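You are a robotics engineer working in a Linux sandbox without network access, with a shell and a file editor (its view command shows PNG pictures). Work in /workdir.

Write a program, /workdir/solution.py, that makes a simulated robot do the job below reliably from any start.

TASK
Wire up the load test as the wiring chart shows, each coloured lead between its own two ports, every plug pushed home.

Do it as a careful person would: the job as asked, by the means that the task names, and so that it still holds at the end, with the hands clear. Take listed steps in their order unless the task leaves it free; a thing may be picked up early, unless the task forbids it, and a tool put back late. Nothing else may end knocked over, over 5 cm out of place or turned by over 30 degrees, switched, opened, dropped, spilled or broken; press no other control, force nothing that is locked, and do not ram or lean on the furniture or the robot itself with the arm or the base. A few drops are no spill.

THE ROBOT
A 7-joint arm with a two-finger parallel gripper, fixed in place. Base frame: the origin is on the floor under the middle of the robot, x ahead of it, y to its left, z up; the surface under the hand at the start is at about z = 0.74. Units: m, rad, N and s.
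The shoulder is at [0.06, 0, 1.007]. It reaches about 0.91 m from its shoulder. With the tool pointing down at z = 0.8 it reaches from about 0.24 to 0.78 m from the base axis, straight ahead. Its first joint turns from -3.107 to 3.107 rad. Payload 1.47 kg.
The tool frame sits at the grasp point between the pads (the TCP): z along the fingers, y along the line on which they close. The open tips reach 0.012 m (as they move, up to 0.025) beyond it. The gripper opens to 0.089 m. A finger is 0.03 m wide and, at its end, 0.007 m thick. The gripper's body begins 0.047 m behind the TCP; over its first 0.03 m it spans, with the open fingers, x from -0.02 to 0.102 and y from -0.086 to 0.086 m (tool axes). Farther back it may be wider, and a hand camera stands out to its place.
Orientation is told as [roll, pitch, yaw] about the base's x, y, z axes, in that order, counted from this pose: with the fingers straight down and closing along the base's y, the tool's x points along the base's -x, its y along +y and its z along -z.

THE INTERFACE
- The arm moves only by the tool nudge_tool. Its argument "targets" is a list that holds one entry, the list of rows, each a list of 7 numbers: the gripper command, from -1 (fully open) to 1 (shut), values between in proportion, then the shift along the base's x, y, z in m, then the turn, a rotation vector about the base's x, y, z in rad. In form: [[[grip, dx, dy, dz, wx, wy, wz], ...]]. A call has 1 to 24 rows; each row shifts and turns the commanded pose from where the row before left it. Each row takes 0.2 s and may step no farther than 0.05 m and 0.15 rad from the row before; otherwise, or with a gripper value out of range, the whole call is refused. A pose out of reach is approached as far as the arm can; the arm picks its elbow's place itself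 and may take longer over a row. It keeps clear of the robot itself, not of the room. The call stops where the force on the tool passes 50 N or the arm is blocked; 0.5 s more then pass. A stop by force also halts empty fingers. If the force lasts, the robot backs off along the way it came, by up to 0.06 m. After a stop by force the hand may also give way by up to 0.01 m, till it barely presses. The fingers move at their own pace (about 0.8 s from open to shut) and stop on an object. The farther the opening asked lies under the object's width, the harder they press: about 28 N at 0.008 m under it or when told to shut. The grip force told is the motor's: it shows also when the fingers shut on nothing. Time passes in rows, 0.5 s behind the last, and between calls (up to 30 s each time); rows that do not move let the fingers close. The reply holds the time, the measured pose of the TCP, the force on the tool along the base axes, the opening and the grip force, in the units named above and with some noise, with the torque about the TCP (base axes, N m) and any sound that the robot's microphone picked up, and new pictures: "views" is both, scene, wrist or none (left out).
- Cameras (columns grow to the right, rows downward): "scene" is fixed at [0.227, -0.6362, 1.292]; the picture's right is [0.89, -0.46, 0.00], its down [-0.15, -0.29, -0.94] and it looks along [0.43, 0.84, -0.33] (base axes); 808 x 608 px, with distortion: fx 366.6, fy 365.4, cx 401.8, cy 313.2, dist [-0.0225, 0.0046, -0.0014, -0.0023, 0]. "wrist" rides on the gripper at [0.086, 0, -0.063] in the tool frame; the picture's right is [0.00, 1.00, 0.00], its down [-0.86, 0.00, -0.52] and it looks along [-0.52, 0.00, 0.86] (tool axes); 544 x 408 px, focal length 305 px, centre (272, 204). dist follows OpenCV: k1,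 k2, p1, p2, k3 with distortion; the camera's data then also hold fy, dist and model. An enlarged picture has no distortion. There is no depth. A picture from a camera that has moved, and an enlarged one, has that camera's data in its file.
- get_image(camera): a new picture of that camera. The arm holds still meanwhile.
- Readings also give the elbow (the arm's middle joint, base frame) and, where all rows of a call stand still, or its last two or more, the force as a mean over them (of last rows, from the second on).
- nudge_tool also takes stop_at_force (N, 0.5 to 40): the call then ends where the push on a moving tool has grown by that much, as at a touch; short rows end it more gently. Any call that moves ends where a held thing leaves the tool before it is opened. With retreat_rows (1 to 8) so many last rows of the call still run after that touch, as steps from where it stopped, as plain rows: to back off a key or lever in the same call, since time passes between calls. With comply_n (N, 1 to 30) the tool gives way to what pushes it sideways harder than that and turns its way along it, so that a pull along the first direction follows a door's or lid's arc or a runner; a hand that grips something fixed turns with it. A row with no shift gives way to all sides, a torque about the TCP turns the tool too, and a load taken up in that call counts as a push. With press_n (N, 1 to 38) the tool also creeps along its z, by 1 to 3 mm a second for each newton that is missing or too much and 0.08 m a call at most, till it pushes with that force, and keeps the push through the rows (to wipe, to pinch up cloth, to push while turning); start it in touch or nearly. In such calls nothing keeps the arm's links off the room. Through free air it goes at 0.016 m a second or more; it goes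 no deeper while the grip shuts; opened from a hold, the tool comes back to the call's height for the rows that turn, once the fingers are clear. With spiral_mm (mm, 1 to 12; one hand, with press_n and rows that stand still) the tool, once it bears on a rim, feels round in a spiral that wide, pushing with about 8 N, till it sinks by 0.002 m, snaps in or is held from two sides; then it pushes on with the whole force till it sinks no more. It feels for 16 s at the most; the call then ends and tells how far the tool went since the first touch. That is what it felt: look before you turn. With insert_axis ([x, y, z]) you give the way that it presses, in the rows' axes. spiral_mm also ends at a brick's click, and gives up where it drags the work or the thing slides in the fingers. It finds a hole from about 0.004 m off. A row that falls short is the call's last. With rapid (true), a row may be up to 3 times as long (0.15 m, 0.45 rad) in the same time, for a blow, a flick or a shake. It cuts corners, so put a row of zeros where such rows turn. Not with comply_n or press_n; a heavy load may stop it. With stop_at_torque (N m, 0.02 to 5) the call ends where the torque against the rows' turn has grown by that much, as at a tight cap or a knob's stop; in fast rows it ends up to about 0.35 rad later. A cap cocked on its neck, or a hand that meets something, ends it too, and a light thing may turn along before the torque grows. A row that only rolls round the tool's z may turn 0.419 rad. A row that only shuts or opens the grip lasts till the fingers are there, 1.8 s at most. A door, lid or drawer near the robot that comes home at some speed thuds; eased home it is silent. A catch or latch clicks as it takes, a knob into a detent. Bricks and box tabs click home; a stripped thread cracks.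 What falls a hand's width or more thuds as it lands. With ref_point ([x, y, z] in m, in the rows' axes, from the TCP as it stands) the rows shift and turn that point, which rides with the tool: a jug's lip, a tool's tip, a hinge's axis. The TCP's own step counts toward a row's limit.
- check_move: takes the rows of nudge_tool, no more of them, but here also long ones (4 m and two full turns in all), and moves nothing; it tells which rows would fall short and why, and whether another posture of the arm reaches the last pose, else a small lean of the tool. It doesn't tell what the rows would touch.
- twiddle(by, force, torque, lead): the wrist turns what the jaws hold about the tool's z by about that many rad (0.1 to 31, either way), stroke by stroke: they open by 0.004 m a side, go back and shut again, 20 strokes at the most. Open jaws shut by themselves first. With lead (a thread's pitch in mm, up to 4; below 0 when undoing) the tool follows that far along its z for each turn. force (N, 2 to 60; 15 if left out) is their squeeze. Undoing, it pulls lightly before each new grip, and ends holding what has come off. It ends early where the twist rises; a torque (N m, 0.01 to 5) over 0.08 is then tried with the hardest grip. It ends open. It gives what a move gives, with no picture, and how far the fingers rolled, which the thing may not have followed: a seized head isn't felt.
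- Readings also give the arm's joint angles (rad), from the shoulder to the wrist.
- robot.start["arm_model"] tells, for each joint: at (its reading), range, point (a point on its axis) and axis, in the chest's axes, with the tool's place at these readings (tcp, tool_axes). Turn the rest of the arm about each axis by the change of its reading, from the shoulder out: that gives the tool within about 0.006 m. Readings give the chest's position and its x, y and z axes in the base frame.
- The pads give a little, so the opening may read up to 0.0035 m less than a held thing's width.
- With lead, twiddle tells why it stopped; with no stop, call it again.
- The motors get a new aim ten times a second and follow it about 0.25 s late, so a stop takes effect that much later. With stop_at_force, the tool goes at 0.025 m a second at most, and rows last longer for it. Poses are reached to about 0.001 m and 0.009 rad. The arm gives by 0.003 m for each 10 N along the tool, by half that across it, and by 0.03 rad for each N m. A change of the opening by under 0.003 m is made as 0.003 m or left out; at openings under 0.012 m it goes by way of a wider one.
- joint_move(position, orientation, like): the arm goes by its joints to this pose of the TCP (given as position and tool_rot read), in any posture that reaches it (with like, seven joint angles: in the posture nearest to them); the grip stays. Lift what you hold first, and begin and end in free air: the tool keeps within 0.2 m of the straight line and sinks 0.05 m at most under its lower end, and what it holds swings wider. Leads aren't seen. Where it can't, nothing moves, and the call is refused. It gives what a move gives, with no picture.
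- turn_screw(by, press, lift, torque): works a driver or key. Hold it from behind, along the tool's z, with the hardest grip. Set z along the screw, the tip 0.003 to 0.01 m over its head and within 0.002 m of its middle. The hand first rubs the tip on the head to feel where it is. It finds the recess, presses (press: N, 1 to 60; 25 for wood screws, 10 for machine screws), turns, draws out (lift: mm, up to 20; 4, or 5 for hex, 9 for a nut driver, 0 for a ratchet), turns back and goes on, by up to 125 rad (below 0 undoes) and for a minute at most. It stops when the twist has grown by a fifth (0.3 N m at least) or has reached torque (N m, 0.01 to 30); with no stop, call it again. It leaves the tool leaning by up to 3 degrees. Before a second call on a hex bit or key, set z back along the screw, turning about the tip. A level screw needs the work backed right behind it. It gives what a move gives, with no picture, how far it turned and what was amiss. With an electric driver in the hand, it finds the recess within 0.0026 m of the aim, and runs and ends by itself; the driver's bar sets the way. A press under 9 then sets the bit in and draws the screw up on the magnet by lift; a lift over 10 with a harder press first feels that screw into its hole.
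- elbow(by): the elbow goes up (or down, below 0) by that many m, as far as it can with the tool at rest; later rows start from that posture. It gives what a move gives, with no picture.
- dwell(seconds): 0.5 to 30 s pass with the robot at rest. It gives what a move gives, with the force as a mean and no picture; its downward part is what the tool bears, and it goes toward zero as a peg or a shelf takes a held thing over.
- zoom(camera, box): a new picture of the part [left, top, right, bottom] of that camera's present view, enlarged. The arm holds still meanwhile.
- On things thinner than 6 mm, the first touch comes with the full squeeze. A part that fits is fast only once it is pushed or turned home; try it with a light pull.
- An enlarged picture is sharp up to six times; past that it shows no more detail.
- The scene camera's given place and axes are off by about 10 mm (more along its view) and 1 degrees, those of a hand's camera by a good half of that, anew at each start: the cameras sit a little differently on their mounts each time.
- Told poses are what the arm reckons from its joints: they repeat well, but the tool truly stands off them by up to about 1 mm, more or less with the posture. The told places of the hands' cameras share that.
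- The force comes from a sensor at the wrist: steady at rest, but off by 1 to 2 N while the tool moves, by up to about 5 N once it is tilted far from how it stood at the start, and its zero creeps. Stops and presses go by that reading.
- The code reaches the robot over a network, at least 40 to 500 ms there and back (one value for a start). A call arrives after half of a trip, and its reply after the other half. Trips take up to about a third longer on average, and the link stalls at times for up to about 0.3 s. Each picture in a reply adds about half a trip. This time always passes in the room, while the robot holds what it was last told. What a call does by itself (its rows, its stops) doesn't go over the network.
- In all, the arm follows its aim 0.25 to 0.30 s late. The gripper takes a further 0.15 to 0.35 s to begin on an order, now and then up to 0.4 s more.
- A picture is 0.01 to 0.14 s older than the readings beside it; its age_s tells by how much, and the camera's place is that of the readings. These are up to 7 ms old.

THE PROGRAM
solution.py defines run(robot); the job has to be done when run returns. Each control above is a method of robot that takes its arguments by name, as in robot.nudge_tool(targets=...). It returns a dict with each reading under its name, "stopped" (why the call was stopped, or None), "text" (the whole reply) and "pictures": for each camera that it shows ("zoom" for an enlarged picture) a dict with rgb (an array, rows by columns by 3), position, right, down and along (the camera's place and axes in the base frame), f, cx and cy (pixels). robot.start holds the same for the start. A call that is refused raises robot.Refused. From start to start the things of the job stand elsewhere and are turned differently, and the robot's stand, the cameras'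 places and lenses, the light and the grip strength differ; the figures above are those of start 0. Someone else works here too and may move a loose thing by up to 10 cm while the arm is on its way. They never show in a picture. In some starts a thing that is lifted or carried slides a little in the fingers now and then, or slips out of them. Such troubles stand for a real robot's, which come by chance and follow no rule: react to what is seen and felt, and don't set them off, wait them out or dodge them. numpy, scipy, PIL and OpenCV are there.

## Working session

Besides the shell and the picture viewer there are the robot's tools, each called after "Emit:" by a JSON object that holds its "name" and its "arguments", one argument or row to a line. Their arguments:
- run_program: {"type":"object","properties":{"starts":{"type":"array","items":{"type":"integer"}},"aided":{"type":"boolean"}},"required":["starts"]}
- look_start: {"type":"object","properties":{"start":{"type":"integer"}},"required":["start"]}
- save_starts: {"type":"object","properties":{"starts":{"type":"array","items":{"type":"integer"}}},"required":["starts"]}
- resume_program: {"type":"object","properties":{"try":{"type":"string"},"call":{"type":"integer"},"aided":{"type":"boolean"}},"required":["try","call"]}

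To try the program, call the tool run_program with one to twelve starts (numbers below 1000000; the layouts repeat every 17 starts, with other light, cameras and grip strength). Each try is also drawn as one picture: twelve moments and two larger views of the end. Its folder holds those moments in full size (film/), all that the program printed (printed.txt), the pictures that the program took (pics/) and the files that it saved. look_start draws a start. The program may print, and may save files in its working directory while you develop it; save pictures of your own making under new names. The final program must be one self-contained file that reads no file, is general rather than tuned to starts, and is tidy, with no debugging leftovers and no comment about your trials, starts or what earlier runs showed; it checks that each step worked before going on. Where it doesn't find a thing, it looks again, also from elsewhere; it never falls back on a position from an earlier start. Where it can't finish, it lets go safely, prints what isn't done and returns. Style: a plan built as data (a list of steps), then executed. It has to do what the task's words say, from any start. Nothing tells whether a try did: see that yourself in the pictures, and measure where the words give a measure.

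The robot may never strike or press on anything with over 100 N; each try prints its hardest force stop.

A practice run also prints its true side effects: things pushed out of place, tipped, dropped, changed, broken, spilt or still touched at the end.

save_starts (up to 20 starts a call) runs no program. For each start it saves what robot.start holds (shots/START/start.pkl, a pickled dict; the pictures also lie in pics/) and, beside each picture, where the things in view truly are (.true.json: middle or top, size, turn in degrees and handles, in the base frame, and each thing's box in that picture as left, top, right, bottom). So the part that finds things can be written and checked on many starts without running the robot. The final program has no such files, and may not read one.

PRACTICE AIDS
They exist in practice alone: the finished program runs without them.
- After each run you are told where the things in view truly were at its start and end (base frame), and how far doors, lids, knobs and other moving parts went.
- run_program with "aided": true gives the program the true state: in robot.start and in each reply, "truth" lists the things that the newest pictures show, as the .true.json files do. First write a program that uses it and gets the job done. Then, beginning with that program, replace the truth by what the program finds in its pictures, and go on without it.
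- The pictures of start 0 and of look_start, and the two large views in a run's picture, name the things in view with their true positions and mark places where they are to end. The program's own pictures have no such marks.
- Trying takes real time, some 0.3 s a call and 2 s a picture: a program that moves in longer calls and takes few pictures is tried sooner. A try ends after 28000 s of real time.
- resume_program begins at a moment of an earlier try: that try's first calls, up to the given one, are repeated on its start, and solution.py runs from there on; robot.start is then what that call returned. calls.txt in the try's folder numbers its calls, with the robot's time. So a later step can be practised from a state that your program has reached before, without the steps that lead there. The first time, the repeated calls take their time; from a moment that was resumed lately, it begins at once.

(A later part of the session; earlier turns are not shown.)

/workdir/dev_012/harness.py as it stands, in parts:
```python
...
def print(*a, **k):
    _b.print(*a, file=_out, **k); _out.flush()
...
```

View /workdir/v/e1.png

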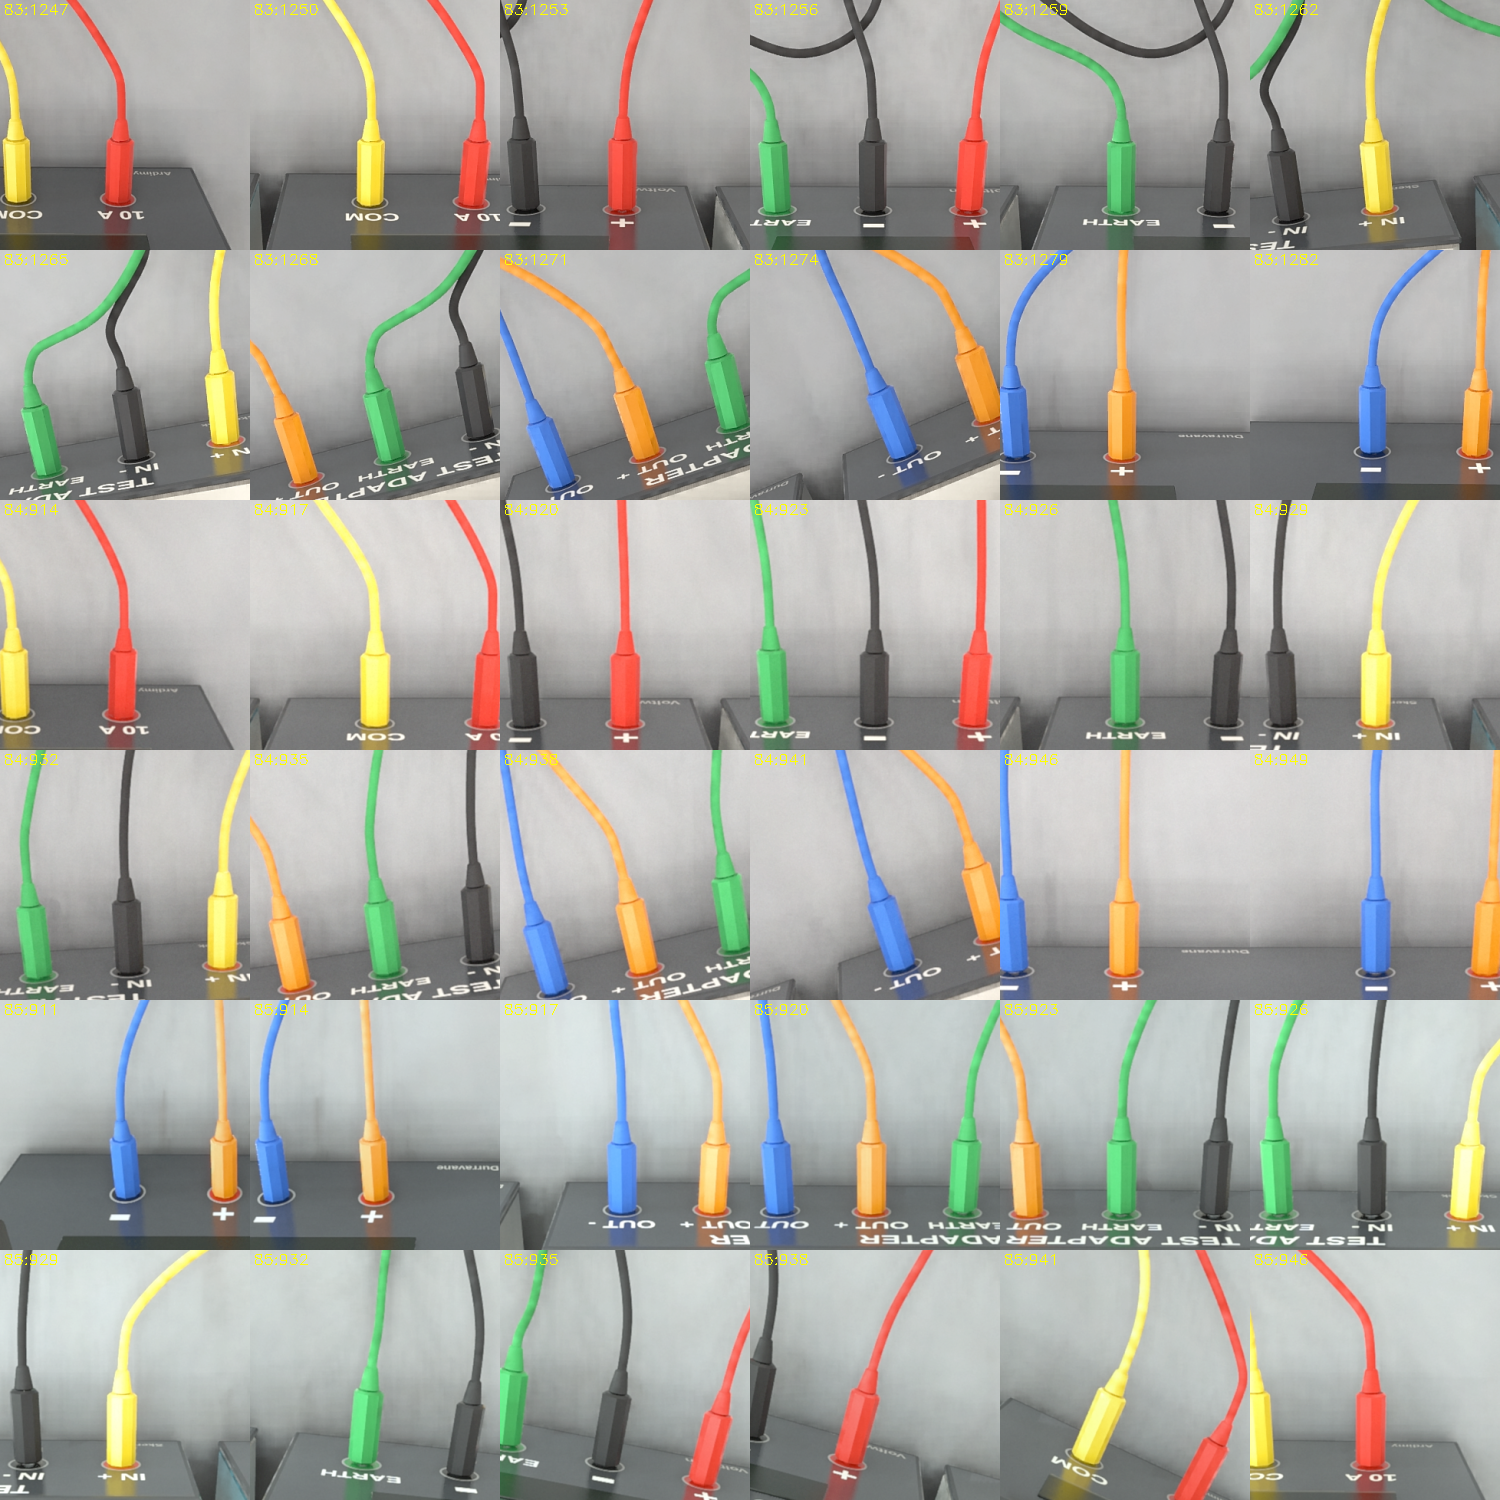

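View /workdir/v/e2.png

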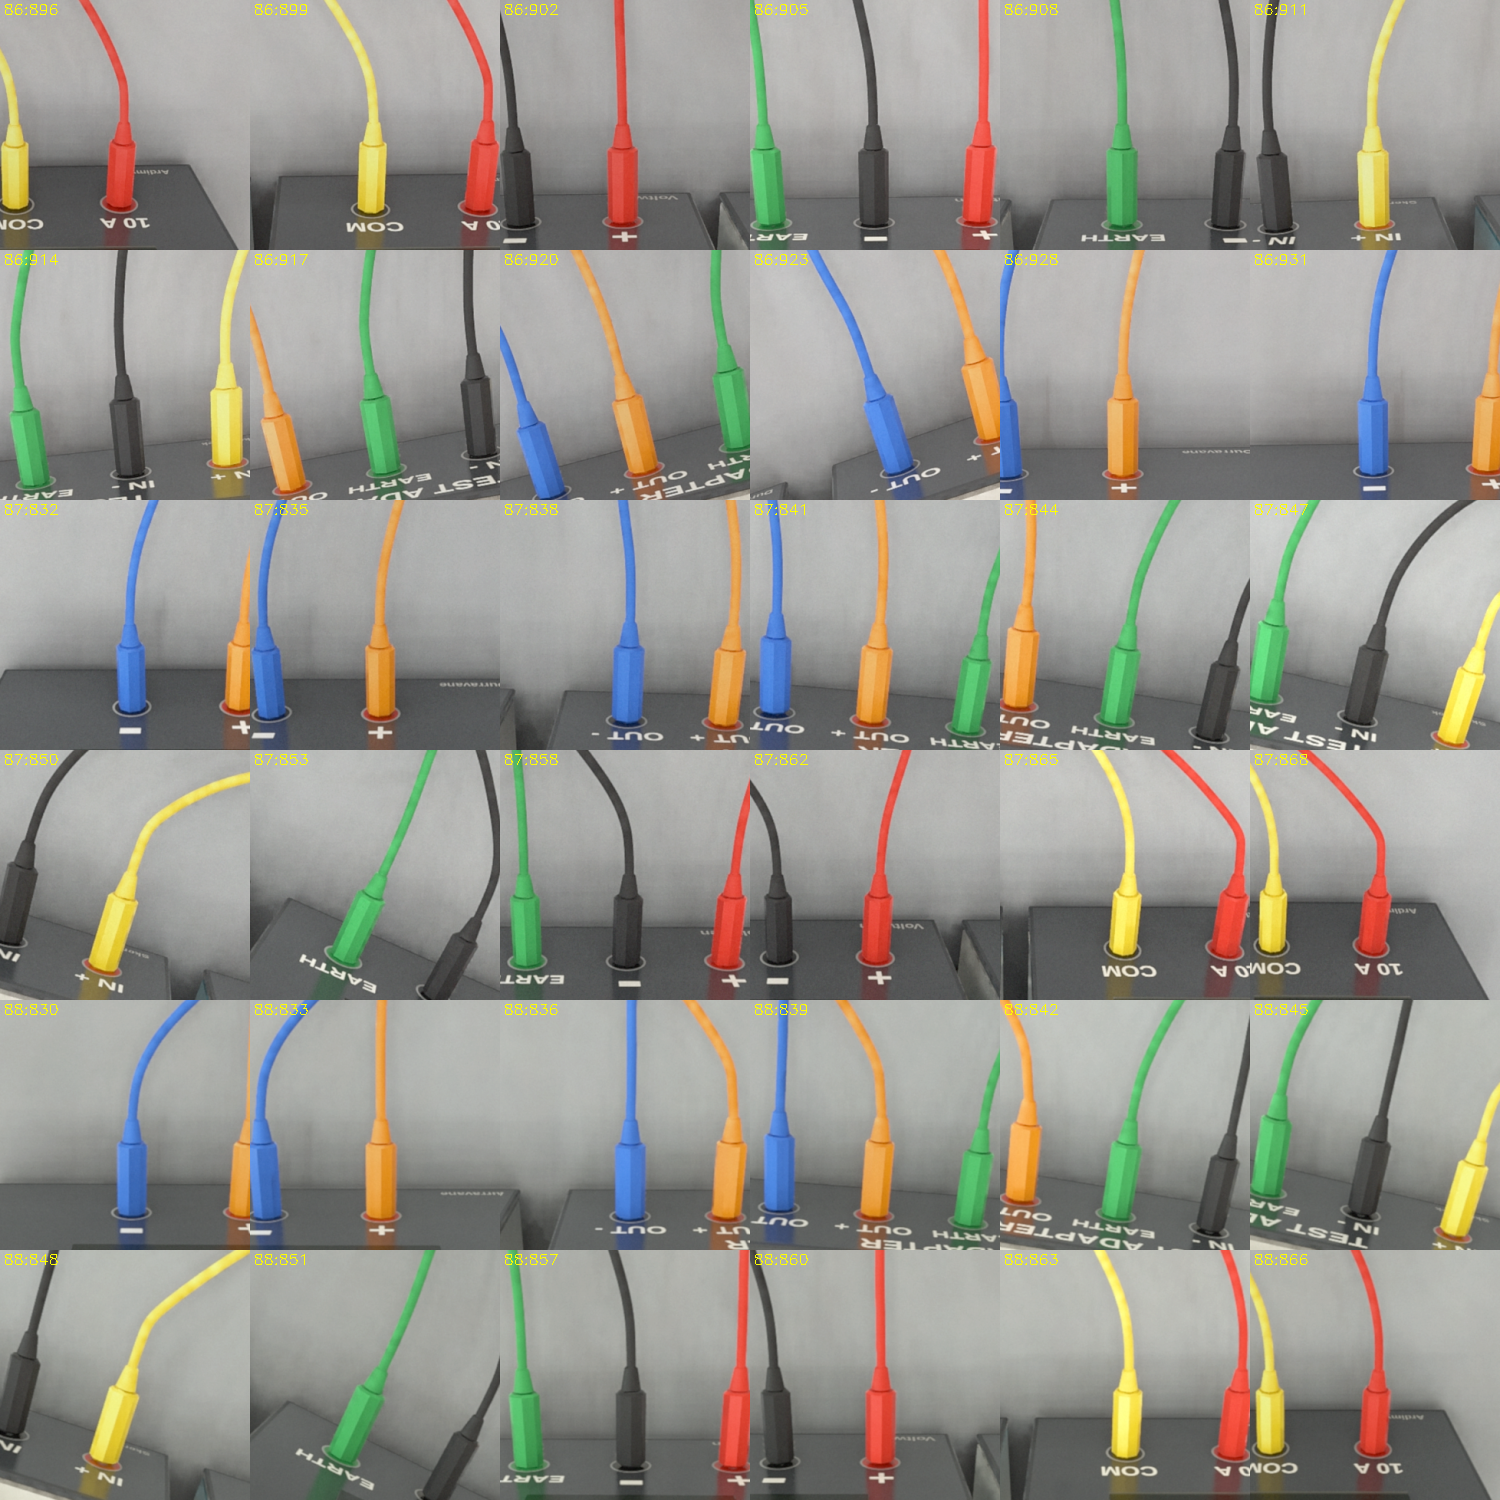

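View /workdir/v/e3.png

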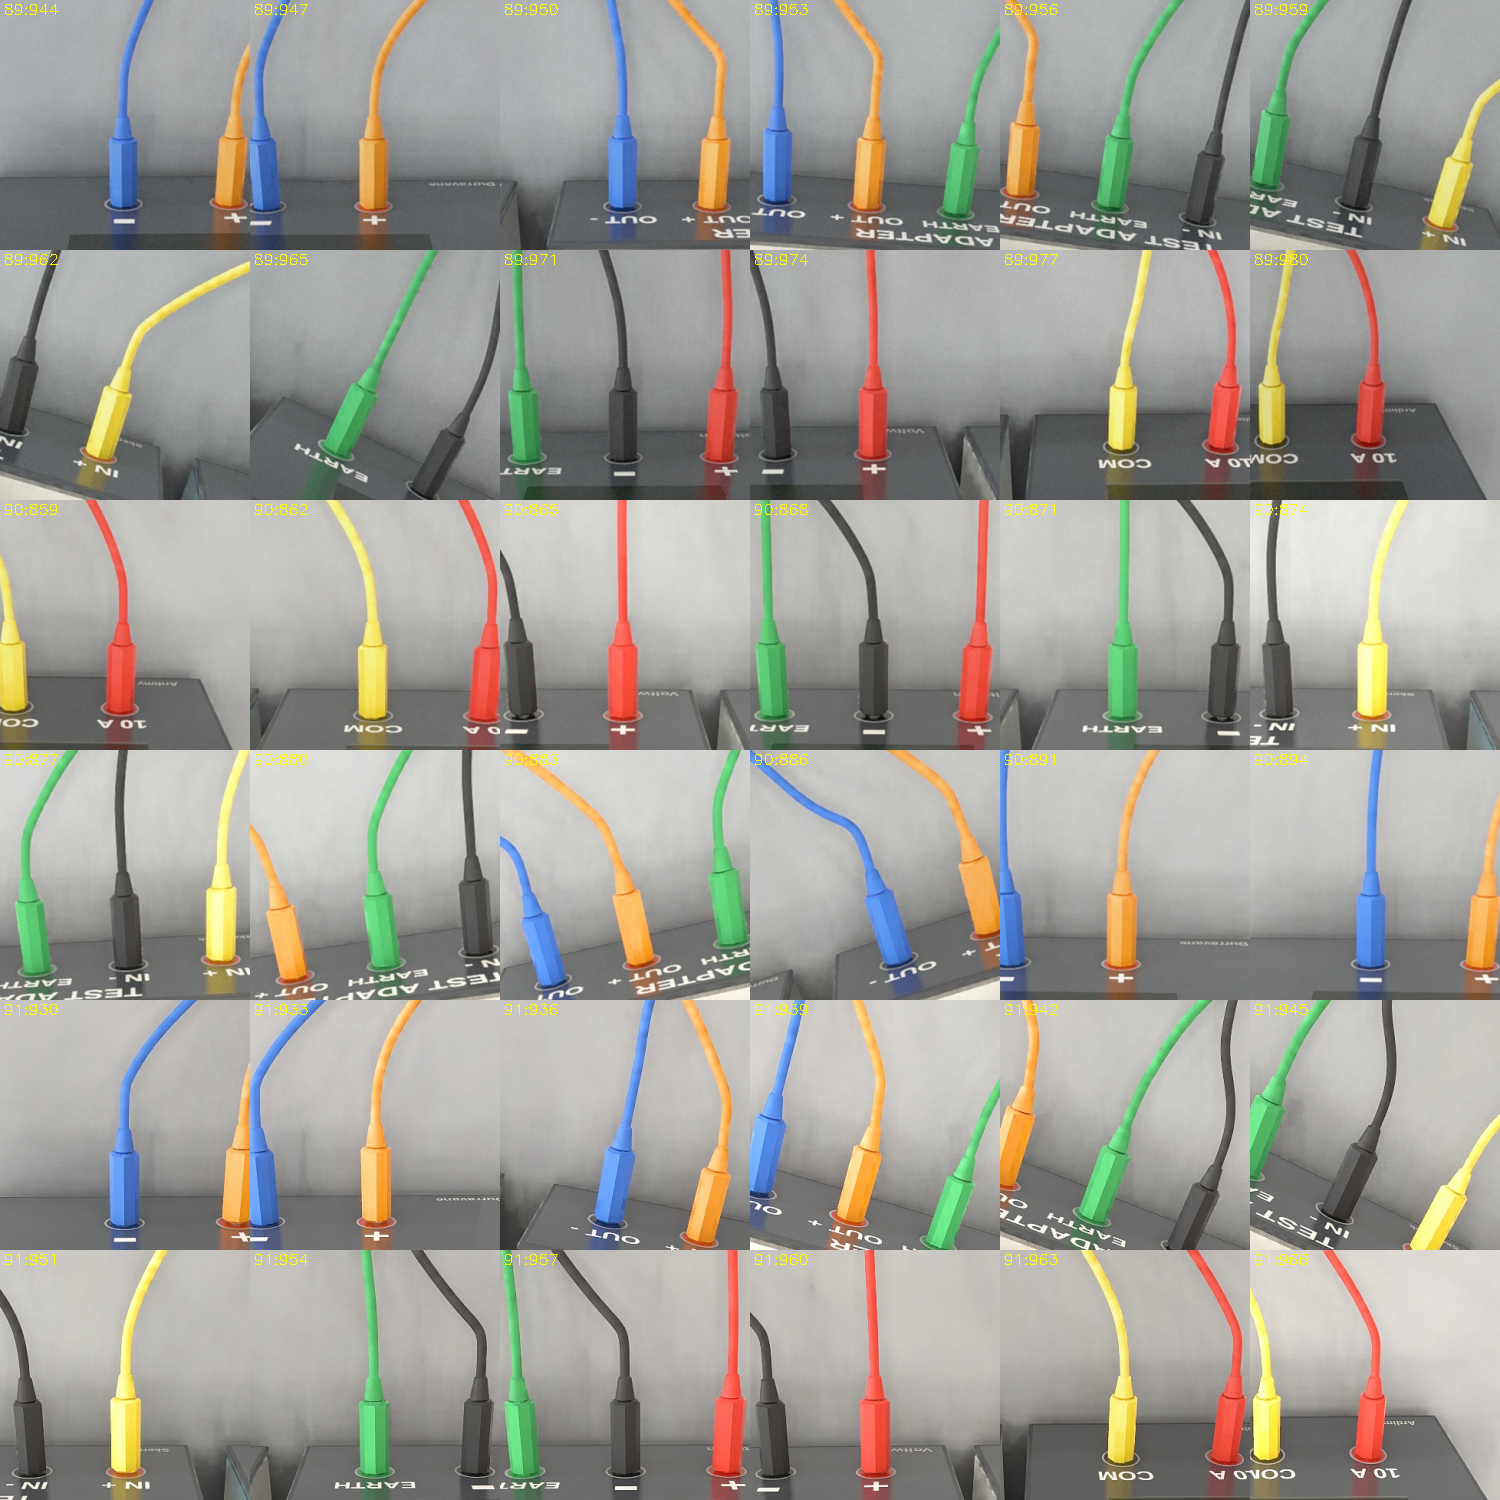

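View /workdir/v/e4.png

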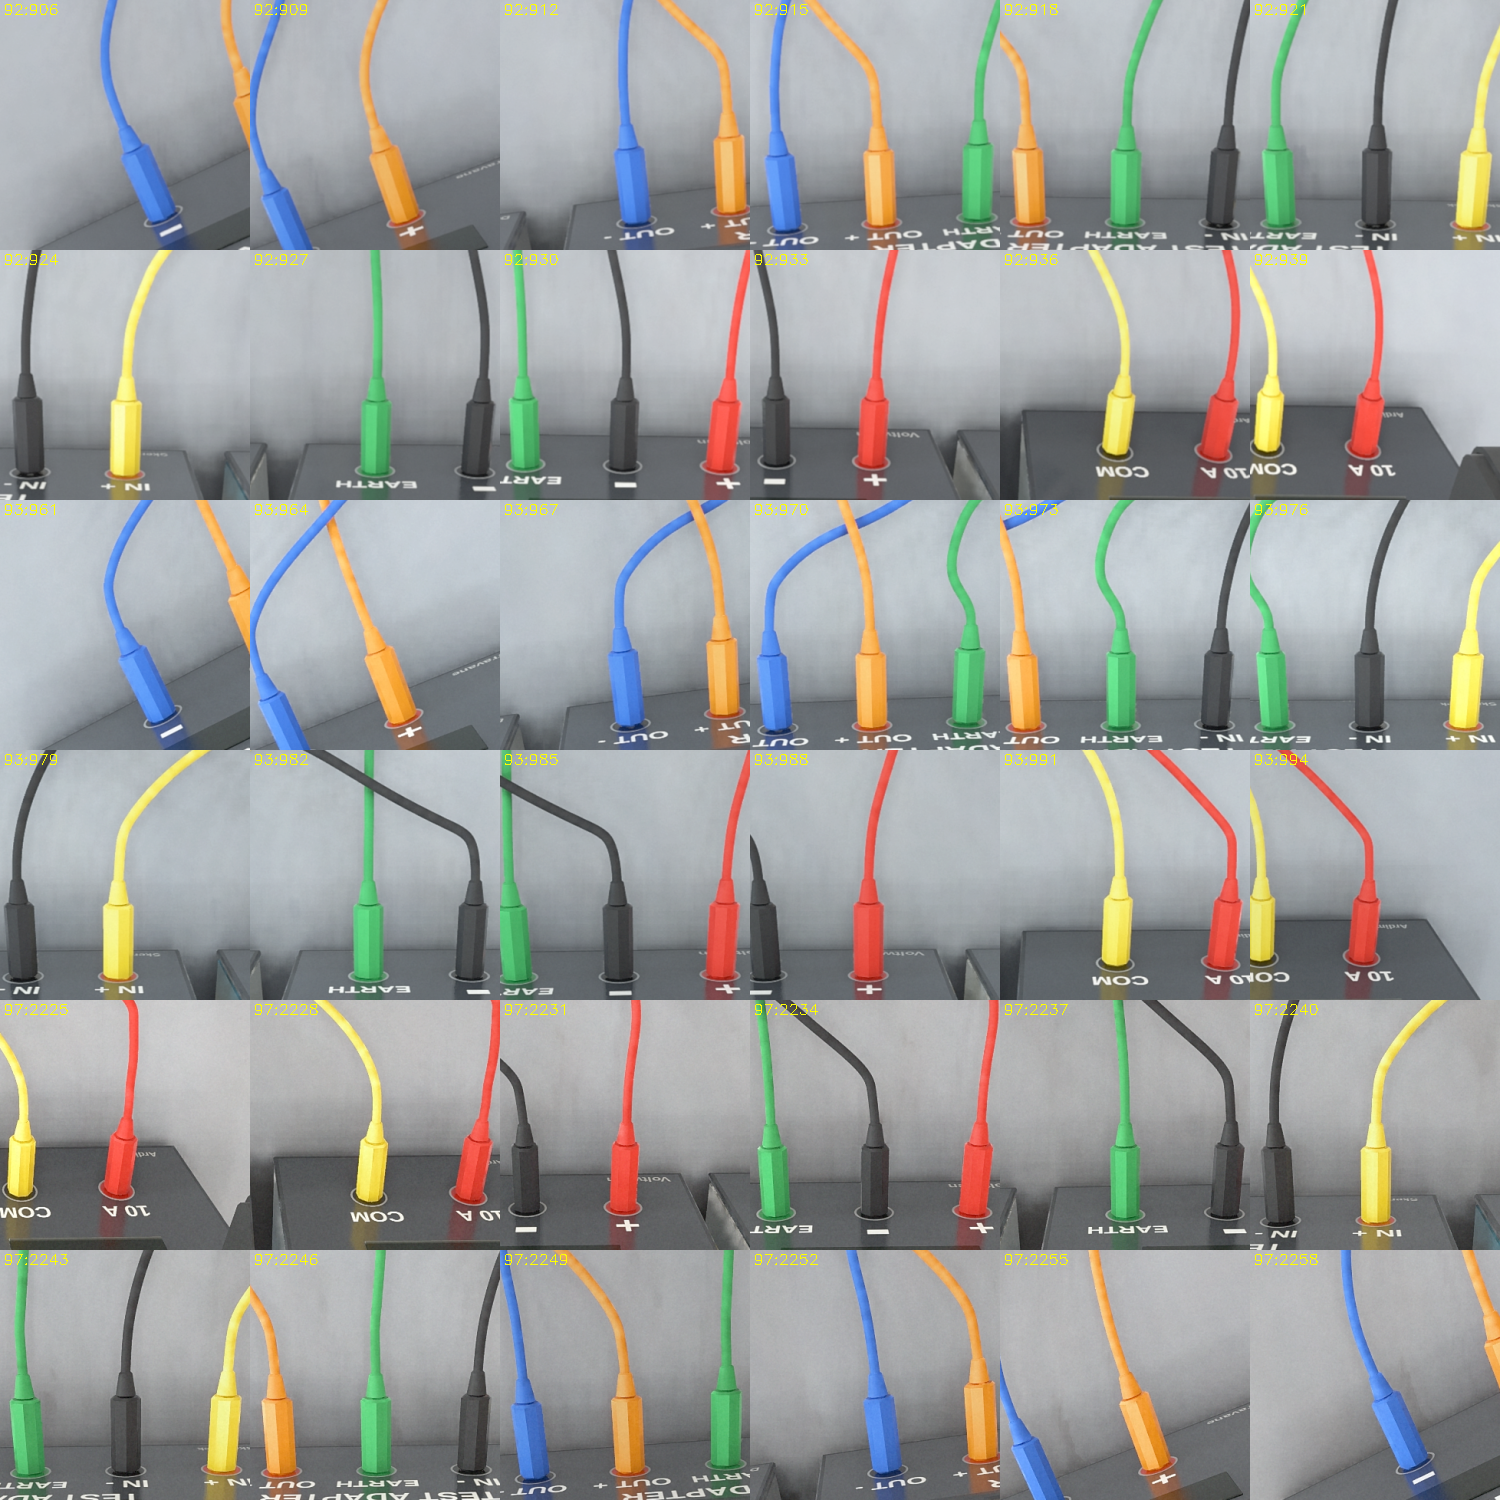

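```bash
cd /workdir && cat > dev/t51.py <<'EOF'
import glob, os, sys, json, cv2, numpy as np
num = lambda f: int(os.path.basename(f).split("_")[0])
for r in sorted(glob.glob("runs/029_*")):
    z = sorted(glob.glob(f"{r}/pics/*_zoom.json"), key=num)
    kinds = ""
    for f in z:
        j = json.load(open(f))
        kinds += "c" if j["f"] < 800 else ("h" if j["along"][2] < -0.85 else "p")
    print(r, len(z), kinds)
EOF
python dev/t51.py; python - <<'EOF'
import glob, os, json
num = lambda f: int(os.path.basename(f).split("_")[0])
for f in sorted(glob.glob("/workdir/runs/029_start87/pics/*_zoom.json"), key=num)[:7]:
    j=json.load(open(f)); print(num(f), j["f"], j["along"], j["position"])
EOF
```

```text
runs/029_start83 48 hpchpchpchpchpchpchpchpchpchpchpchpccccccccccccc
runs/029_start84 48 hpchpchpchpchpchpchpchpchpchpchpchpccccccccccccc
runs/029_start85 48 hpchpchpchpchpchpchpchpchpchpchpchpccccccccccccc
runs/029_start86 48 hpchpchpchpchpchpchpchpchpchpchpchpccccccccccccc
runs/029_start87 48 hpchpchpchpchpchpchpchpchpchpchpchpccccccccccccc
runs/029_start88 48 hpchpchpchpchpchpchpchpchpchpchpchpccccccccccccc
runs/029_start89 48 hpchpchpchpchpchpchpchpchpchpchpchpccccccccccccc
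runs/029_start90 50 hpchpchphpchpchpchpchpchpchpchpchpchpccccccccccccc
runs/029_start91 48 hpchpchpchpchpchpchpchpchpchpchpchpccccccccccccc
runs/029_start92 48 hpchpchpchpchpchpchpchpchpchpchpchpccccccccccccc
runs/029_start93 48 hpchpchpchpchpchpchpchpchpchpchpchpccccccccccccc
runs/029_start97 88 hpchhphphhpchpchpchpchpchpchpchhpchpchhphhphhpchphphphphphhhhphhphhhphphhhpccccccccccccc
80 915.1 [0.2352, 0.235, -0.9431] [0.4444, 0.2623, 0.9356]
84 915.1 [0.4513, 0.4492, -0.7712] [0.4803, 0.2979, 0.8575]
110 763.5 [0.2919, 0.3069, -0.9059] [0.5201, 0.3394, 1.0382]
150 911.7 [0.2365, 0.2327, -0.9434] [0.2635, 0.4414, 0.9358]
154 915.1 [0.4425, 0.4404, -0.7812] [0.3015, 0.4789, 0.8601]
178 761.2 [0.3027, 0.303, -0.9037] [0.3321, 0.4995, 1.0368]
218 915.1 [0.2293, 0.2277, -0.9464] [0.1333, 0.5723, 0.9362]
```

```bash
cd /workdir && cat > dev/t52.py <<'EOF'
import glob, os, sys, json, cv2, numpy as np
num = lambda f: int(os.path.basename(f).split("_")[0])
r = sys.argv[1]
tiles = []
for f in sorted(glob.glob(f"runs/{r}/pics/*_zoom.json"), key=num):
    j = json.load(open(f))
    if j["f"] < 800: continue
    t = cv2.resize(cv2.imread(f[:-4] + "png"), (200, 150), interpolation=cv2.INTER_AREA)
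    cv2.putText(t, str(num(f)), (3, 14), 0, 0.5, (0, 255, 255), 1)
    tiles.append(t)
while len(tiles) % 8: tiles.append(tiles[0] * 0)
cv2.imwrite("v/a.png", np.vstack([np.hstack(tiles[i:i + 8]) for i in range(0, len(tiles), 8)]))
EOF
python dev/t52.py 029_start97
```

```text
(no output)
```

View /workdir/v/a.png

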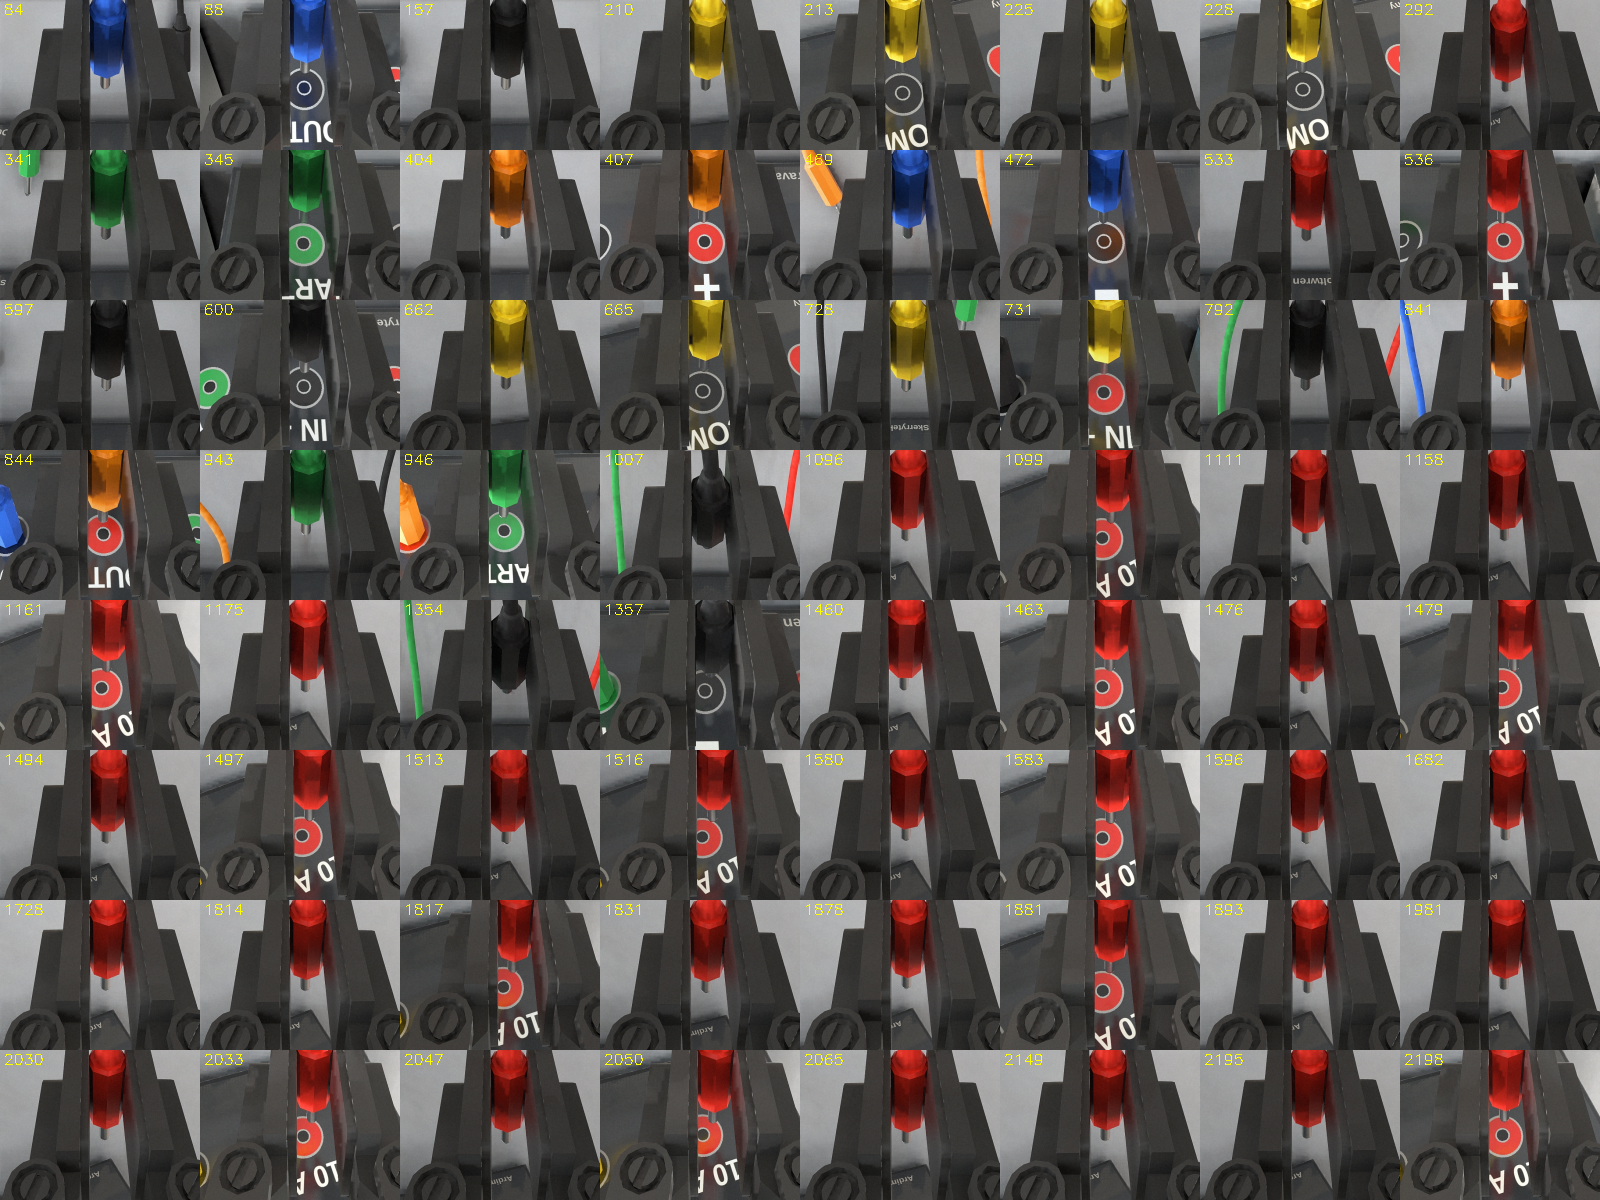

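```bash
cd /workdir && cat dev/t33.py; echo ------; cat dev/mkx.py; echo ------; cat dev/harness.py; echo -----; cat dev/hooks.py; sed -n 1040,1080p runs/029_start97/calls.txt | tr '\n' ';'
```

```text
exec(open('dev/lib2.py').read())
ims=[]
for run,call in [a.split(':') for a in sys.argv[1:]]:
    L=log(run); E=pickle.load(open(f'runs/{run}/events.pkl','rb')); m=E[0][2]['mount']
    e=[x for x in E if x[0]=='inspect' and x[1]>int(call)][0]; i=e[1]-1; e=e[2]
    v=View(L[i][2]['pictures']['zoom'],m); pose=Pose(e['place'],e['axes']); hold=Hold(e['tip'],e['tilt'])
    edges=held_edges(v,pose,hold); eye=(v.place-pose.place)@pose.axes
    print(run,i,np.round(np.array(edges)*1000,1).tolist(),hold)
    im=bgr(v.rgb)
    for q in edges: cv2.circle(im,tuple(v.project(pose.point(q)).round().astype(int).tolist()),3,(255,0,255),-1)
    cv2.circle(im,tuple(v.project(pose.point(hold.tip)).round().astype(int).tolist()),3,(0,255,255),-1)
    ims.append(im[::-1,::-1].copy())
    if run.endswith('57') and len(edges)==1:
        for al in (0.012,0.016,0.02,0.024):
            q=hold.tip*[1,0,1]+al*hold.axis; r=refined(hold,eye,[edges[0],q]); print(al,407-v.project(pose.point(q))[1],r.tip*1000,np.degrees(r.tilt))
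sheet(ims,'v/a.png',3,1)
------
# usage: mkx.py run call [extra seated ports]  -> solution.py that continues from that moment
import sys,pickle,os
run,call=sys.argv[1],int(sys.argv[2])
E=pickle.load(open(f'/workdir/runs/{run}/events.pkl','rb')); e=E[0][2]
seated=[x for x in E if x[0]=='scene' and x[1]<=call+1][-1][2]['seated']
open('/workdir/dev/x2.py','w').write(f'''
def run(robot):
    hand = Hand(robot)
    hand.mount = np.array({e['mount'].tolist()})
    bench = Bench(hand, Row(np.array({e['origin'].tolist()}), {e['yaw']}))
    plan = make_plan(('red', 'yellow', 'red', 'black', 'green', 'yellow', 'black', 'green', 'orange', 'blue', 'orange', 'blue'))
    bench.seated = {seated}
    bench.snapped = set(bench.seated)
    {sys.argv[3] if len(sys.argv)>3 else 'execute(bench, plan)'}
    print(plan)
''')
os.system('cd /workdir/dev; (for f in p[0-9]_*.py x2.py harness.py hooks.py; do cat $f; echo; echo; done) > ../solution.py; cat x2.py')
------


import pickle as _pickle, builtins as _b, traceback as _tb, time as _time
LOG = []
_out = open('out.txt', 'w')
def print(*a, **k):
    _b.print(*a, file=_out, **k); _out.flush()
class Recorder:
    def __init__(s, robot):
        s._r = robot; s.start = robot.start; s.Refused = robot.Refused; s.n = 0
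        LOG.append(('start', {}, robot.start))
    def __getattr__(s, name):
        def call(**k):
            r = getattr(s._r, name)(**k); s.n += 1
            LOG.append((name, k, r))
            if 'position' in r and name != 'get_image':
                o = {a: b for a, b in k.items() if a != 'targets'}
                d = np.round(np.sum(k['targets'][0], 0)[1:4] * 1000, 1) if 'targets' in k else ''
                print(f'   [{len(LOG)-1}] t={r["clock"]} {name[:5]} {d} {o or ""} -> {r["position"]} {r["tool_rot"]} F{r["contact_force"]} o{r["opening"]} g{r["finger_force"]} q7={r["joint angles"][6]} ez={r["elbow"][2]} {r["stopped"] or ""}', *[l for l in r['text'].split('\n') if l.split(':')[0] not in ('clock','position','tool_rot','contact_force','torque','opening','finger_force','joint angles','elbow','chest position','chest axes') and not l.startswith('joints allow') and l != r['stopped']])
            else:
                print(f'   [{len(LOG)-1}] {name}', k.get('box', ''), r['text'][:200] if name == 'check_move' else '')
            return r
        return call
_run = run
def run(robot):
    t = _time.time()
    try:
        _run(Recorder(robot))
    except Exception:
        print(_tb.format_exc()); _b.print('CRASH', _tb.format_exc()[-300:])
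    finally:
        print('real', _time.time() - t)
        _pickle.dump(LOG, open('log.pkl', 'wb'))
-----


EVENTS = []
_S = {}
_mm = lambda v: np.round(np.asarray(v) * 1000, 1).tolist()
_deg = lambda x: round(float(np.degrees(x)), 1)
def _rc(p):
    b = _S['bench']; return _mm([b.row.along(p), b.row.out(p), p[2] - b.level])
def _event(tag, **info):
    EVENTS.append((tag, len(LOG), info)); _pickle.dump(EVENTS, open('events.pkl', 'wb'))
def _wrap(owner, name, before=None, after=None, trouble=False):
    f = getattr(owner, name) if owner else globals()[name]
    def g(*a, **k):
        if before: before(*a)
        try:
            r = f(*a, **k)
        except Trouble as e:
            if trouble: print('TROUBLE (x)', e)
            raise
        if after: after(r, *a)
        return r
    setattr(owner, name, g) if owner else globals().__setitem__(name, g)
def _init(r, b, hand, row):
    _S['bench'] = b
    print('>> row', row.origin.tolist(), row.yaw, 'mount', _mm(hand.mount)); _event('row', origin=row.origin, yaw=row.yaw, mount=hand.mount)
_wrap(Bench, '__init__', after=_init)
def _scene(r, b, v):
    sc = b.scene
    print('>> scene', len(sc.plugs), '+', len(b.seated), [(p.colour[:3], *np.round(_rc(p.middle)[:2]).astype(int).tolist(), round(float(p.misfit), 2), round(sc.around(p).over_plug(p))) for p in sc.plugs])
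    _event('scene', seated=dict(b.seated), plugs=[(p.colour, p.front, p.axis) for p in sc.plugs])
_wrap(Bench, 'survey', after=_scene)
_wrap(None, 'easiest', after=lambda r, *a: r or print('NOTHING SEEN'))
_wrap(None, 'advance', before=lambda b, s, p, d: print('STEP', (s.colour, s.port), 'plug_in' if d else 'shift', 0))
for _n in ('plug_in', 'shift'): _wrap(Bench, _n, trouble=True)
_wrap(Bench, 'press_home', before=lambda b, p, g: print('STEP', (b.seated[p], p), 'press', g), trouble=True)
_wrap(Bench, 'measure', after=lambda f, b, p, port: print('>> measure', _rc(f.middle), 'yaw %.0f misfit %.2f moved %.1f' % (_deg(wrap(f.yaw - b.row.yaw)), f.misfit, np.linalg.norm(f.middle - p.middle) * 1e3)))
_wrap(Bench, 'lower', after=lambda t, *a: (_S.update(touch=t), print('>> touch', _mm(t))))
_wrap(Bench, 'pick', after=lambda h, b, *a: print('>> grasped dz', _mm(_S['touch']), 'tip', _mm(h.tip), 'tilt', _deg(h.tilt), 'open', b.hand.opening))
_wrap(None, 'held_edges', after=lambda r, *a: _S.update(edges=len(r)))
_wrap(Bench, 'inspect', after=lambda s, b, h, *a: (print('>> inspect', _S['edges'], _mm(s.tip - h.tip), _deg(s.tilt - h.tilt)), _event('inspect', tip=h.tip, tilt=h.tilt, place=b.hand.pose.place, axes=b.hand.pose.axes)))
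_wrap(None, 'find_ring', after=lambda r, *a: _S.update(match=r[1]))
def _port(seen, b, h, port, lean):
    _S['port'] = seen; e = seen - b.port(port); print('>> port r %.1f u %.1f match %.2f' % (e @ b.row.right * 1e3, e[2] * 1e3, _S['match'])); _event('port')
_wrap(Bench, 'sight_port', after=_port)
_wrap(Bench, 'at_port', before=lambda b, port, *a: _S.update(port=b.port(port)))
def _nudged(r, hand, *shifts):
    if 'hold' not in _S: return
    if len(shifts) == 2 and _S['zero'] is None: _S['zero'] = hand.force
    elif len(shifts) == 2: return
    row = _S['bench'].row; e = hand.pose.point(_S['hold'].tip) - _S['port']; f = hand.force - _S['zero']
    print('>> push d %.1f r %.1f u %.1f  F %.1f r %.1f u %.1f' % (e @ row.inward * 1e3, e @ row.right * 1e3, e[2] * 1e3, -f @ row.inward, f @ row.right, f[2]), hand.heard)
_wrap(Hand, 'nudge', after=_nudged)
_wrap(Bench, 'push', before=lambda b, h, p, e: _S.update(hold=h, zero=None), after=lambda r, b, h, p, e: (_S.pop('hold'), print('>> pushed', p in b.snapped, _mm(r))))
_wrap(Bench, 'handle', after=lambda r, b, p, c: _S.update(handle=(_mm(r[1].from_plug), r[1].opening, round(c.under_fingers(r[1].place, r[1].yaw, r[1].opening)))))
_wrap(Bench, 'free_place', after=lambda l, b, p, *a: print('>> shift', _rc(p.middle)[:2], _deg(wrap(p.yaw - b.row.yaw)), '->', _rc(l.middle)[:2], _deg(wrap(l.yaw - b.row.yaw)), _S.pop('handle', 'putdown')))
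_wrap(Bench, 'gap_at', after=lambda r, b, p: (_S.setdefault('gaps', {}).update({p: r}), print('>> gap', p, None if r is None else _mm(r))))
_wrap(None, 'review', after=lambda r, b, plan: print('SEATED', len(b.seated), 'gaps', [g if g is None else _mm(g) for _, g in sorted(_S.get('gaps', {}).items())]))
_wrap(Bench, 'straddle', before=lambda b, p, g: _S.update(grasp=g), after=lambda *a: _S.pop('grasp'))
_wrap(Bench, 'lower', before=lambda b, p, *a: 'grasp' in _S and 1e-4 < (d := np.linalg.norm(p.place - _S['grasp'].place)) < .04 and print('>> landed', _mm(d)))
_wrap(Bench, 'tug', trouble=True, before=lambda b, *a: print('>> shift TUG'))
_wrap(Bench, 'handle', after=lambda r, b, *a: r[1].pull is not None and print('>> shift', _rc(r[1].place)[:2], '->', _rc(r[1].place + r[1].pull)[:2], _mm(r[1].from_plug)))
1040 1719.1 s nudge_tool;1041 1720.3 s nudge_tool;1042 1721.5 s nudge_tool;1043 1722.8 s nudge_tool;1044 1724.0 s nudge_tool;1045 1725.0 s nudge_tool;1046 1726.4 s nudge_tool;1047 1730.6 s nudge_tool;1048 1731.7 s dwell;1049 1731.8 s zoom;1050 1733.8 s nudge_tool;1051 1737.8 s nudge_tool;1052 1740.1 s nudge_tool;1053 1740.9 s nudge_tool;1054 1742.4 s nudge_tool;1055 1744.4 s nudge_tool;1056 1747.6 s nudge_tool;1057 1749.0 s nudge_tool;1058 1750.5 s nudge_tool;1059 1754.9 s nudge_tool;1060 1756.9 s nudge_tool;1061 1758.0 s dwell;1062 1758.0 s get_image;1063 1760.1 s nudge_tool;1064 1761.2 s dwell;1065 1761.2 s get_image;1066 1763.3 s nudge_tool;1067 1764.4 s dwell;1068 1764.5 s get_image;1069 1766.2 s nudge_tool;1070 1767.3 s dwell;1071 1767.4 s get_image;1072 1769.5 s nudge_tool;1073 1770.6 s dwell;1074 1770.7 s get_image;1075 1777.9 s joint_move;1076 1780.1 s nudge_tool;1077 1781.2 s dwell;1078 1781.2 s get_image;1079 1793.2 s joint_move;1080 1795.8 s nudge_tool;
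```

```bash
cd /workdir && python - <<'EOF'
import cv2, numpy as np
ims=[cv2.imread(f"runs/029_start97/pics/{n}_zoom.png") for n in (292,1096,1099,1111,2195,2198)]
cv2.imwrite("v/a.png", np.vstack([np.hstack(ims[:3]),np.hstack(ims[3:])]))
EOF
```

```text
(no output)
```

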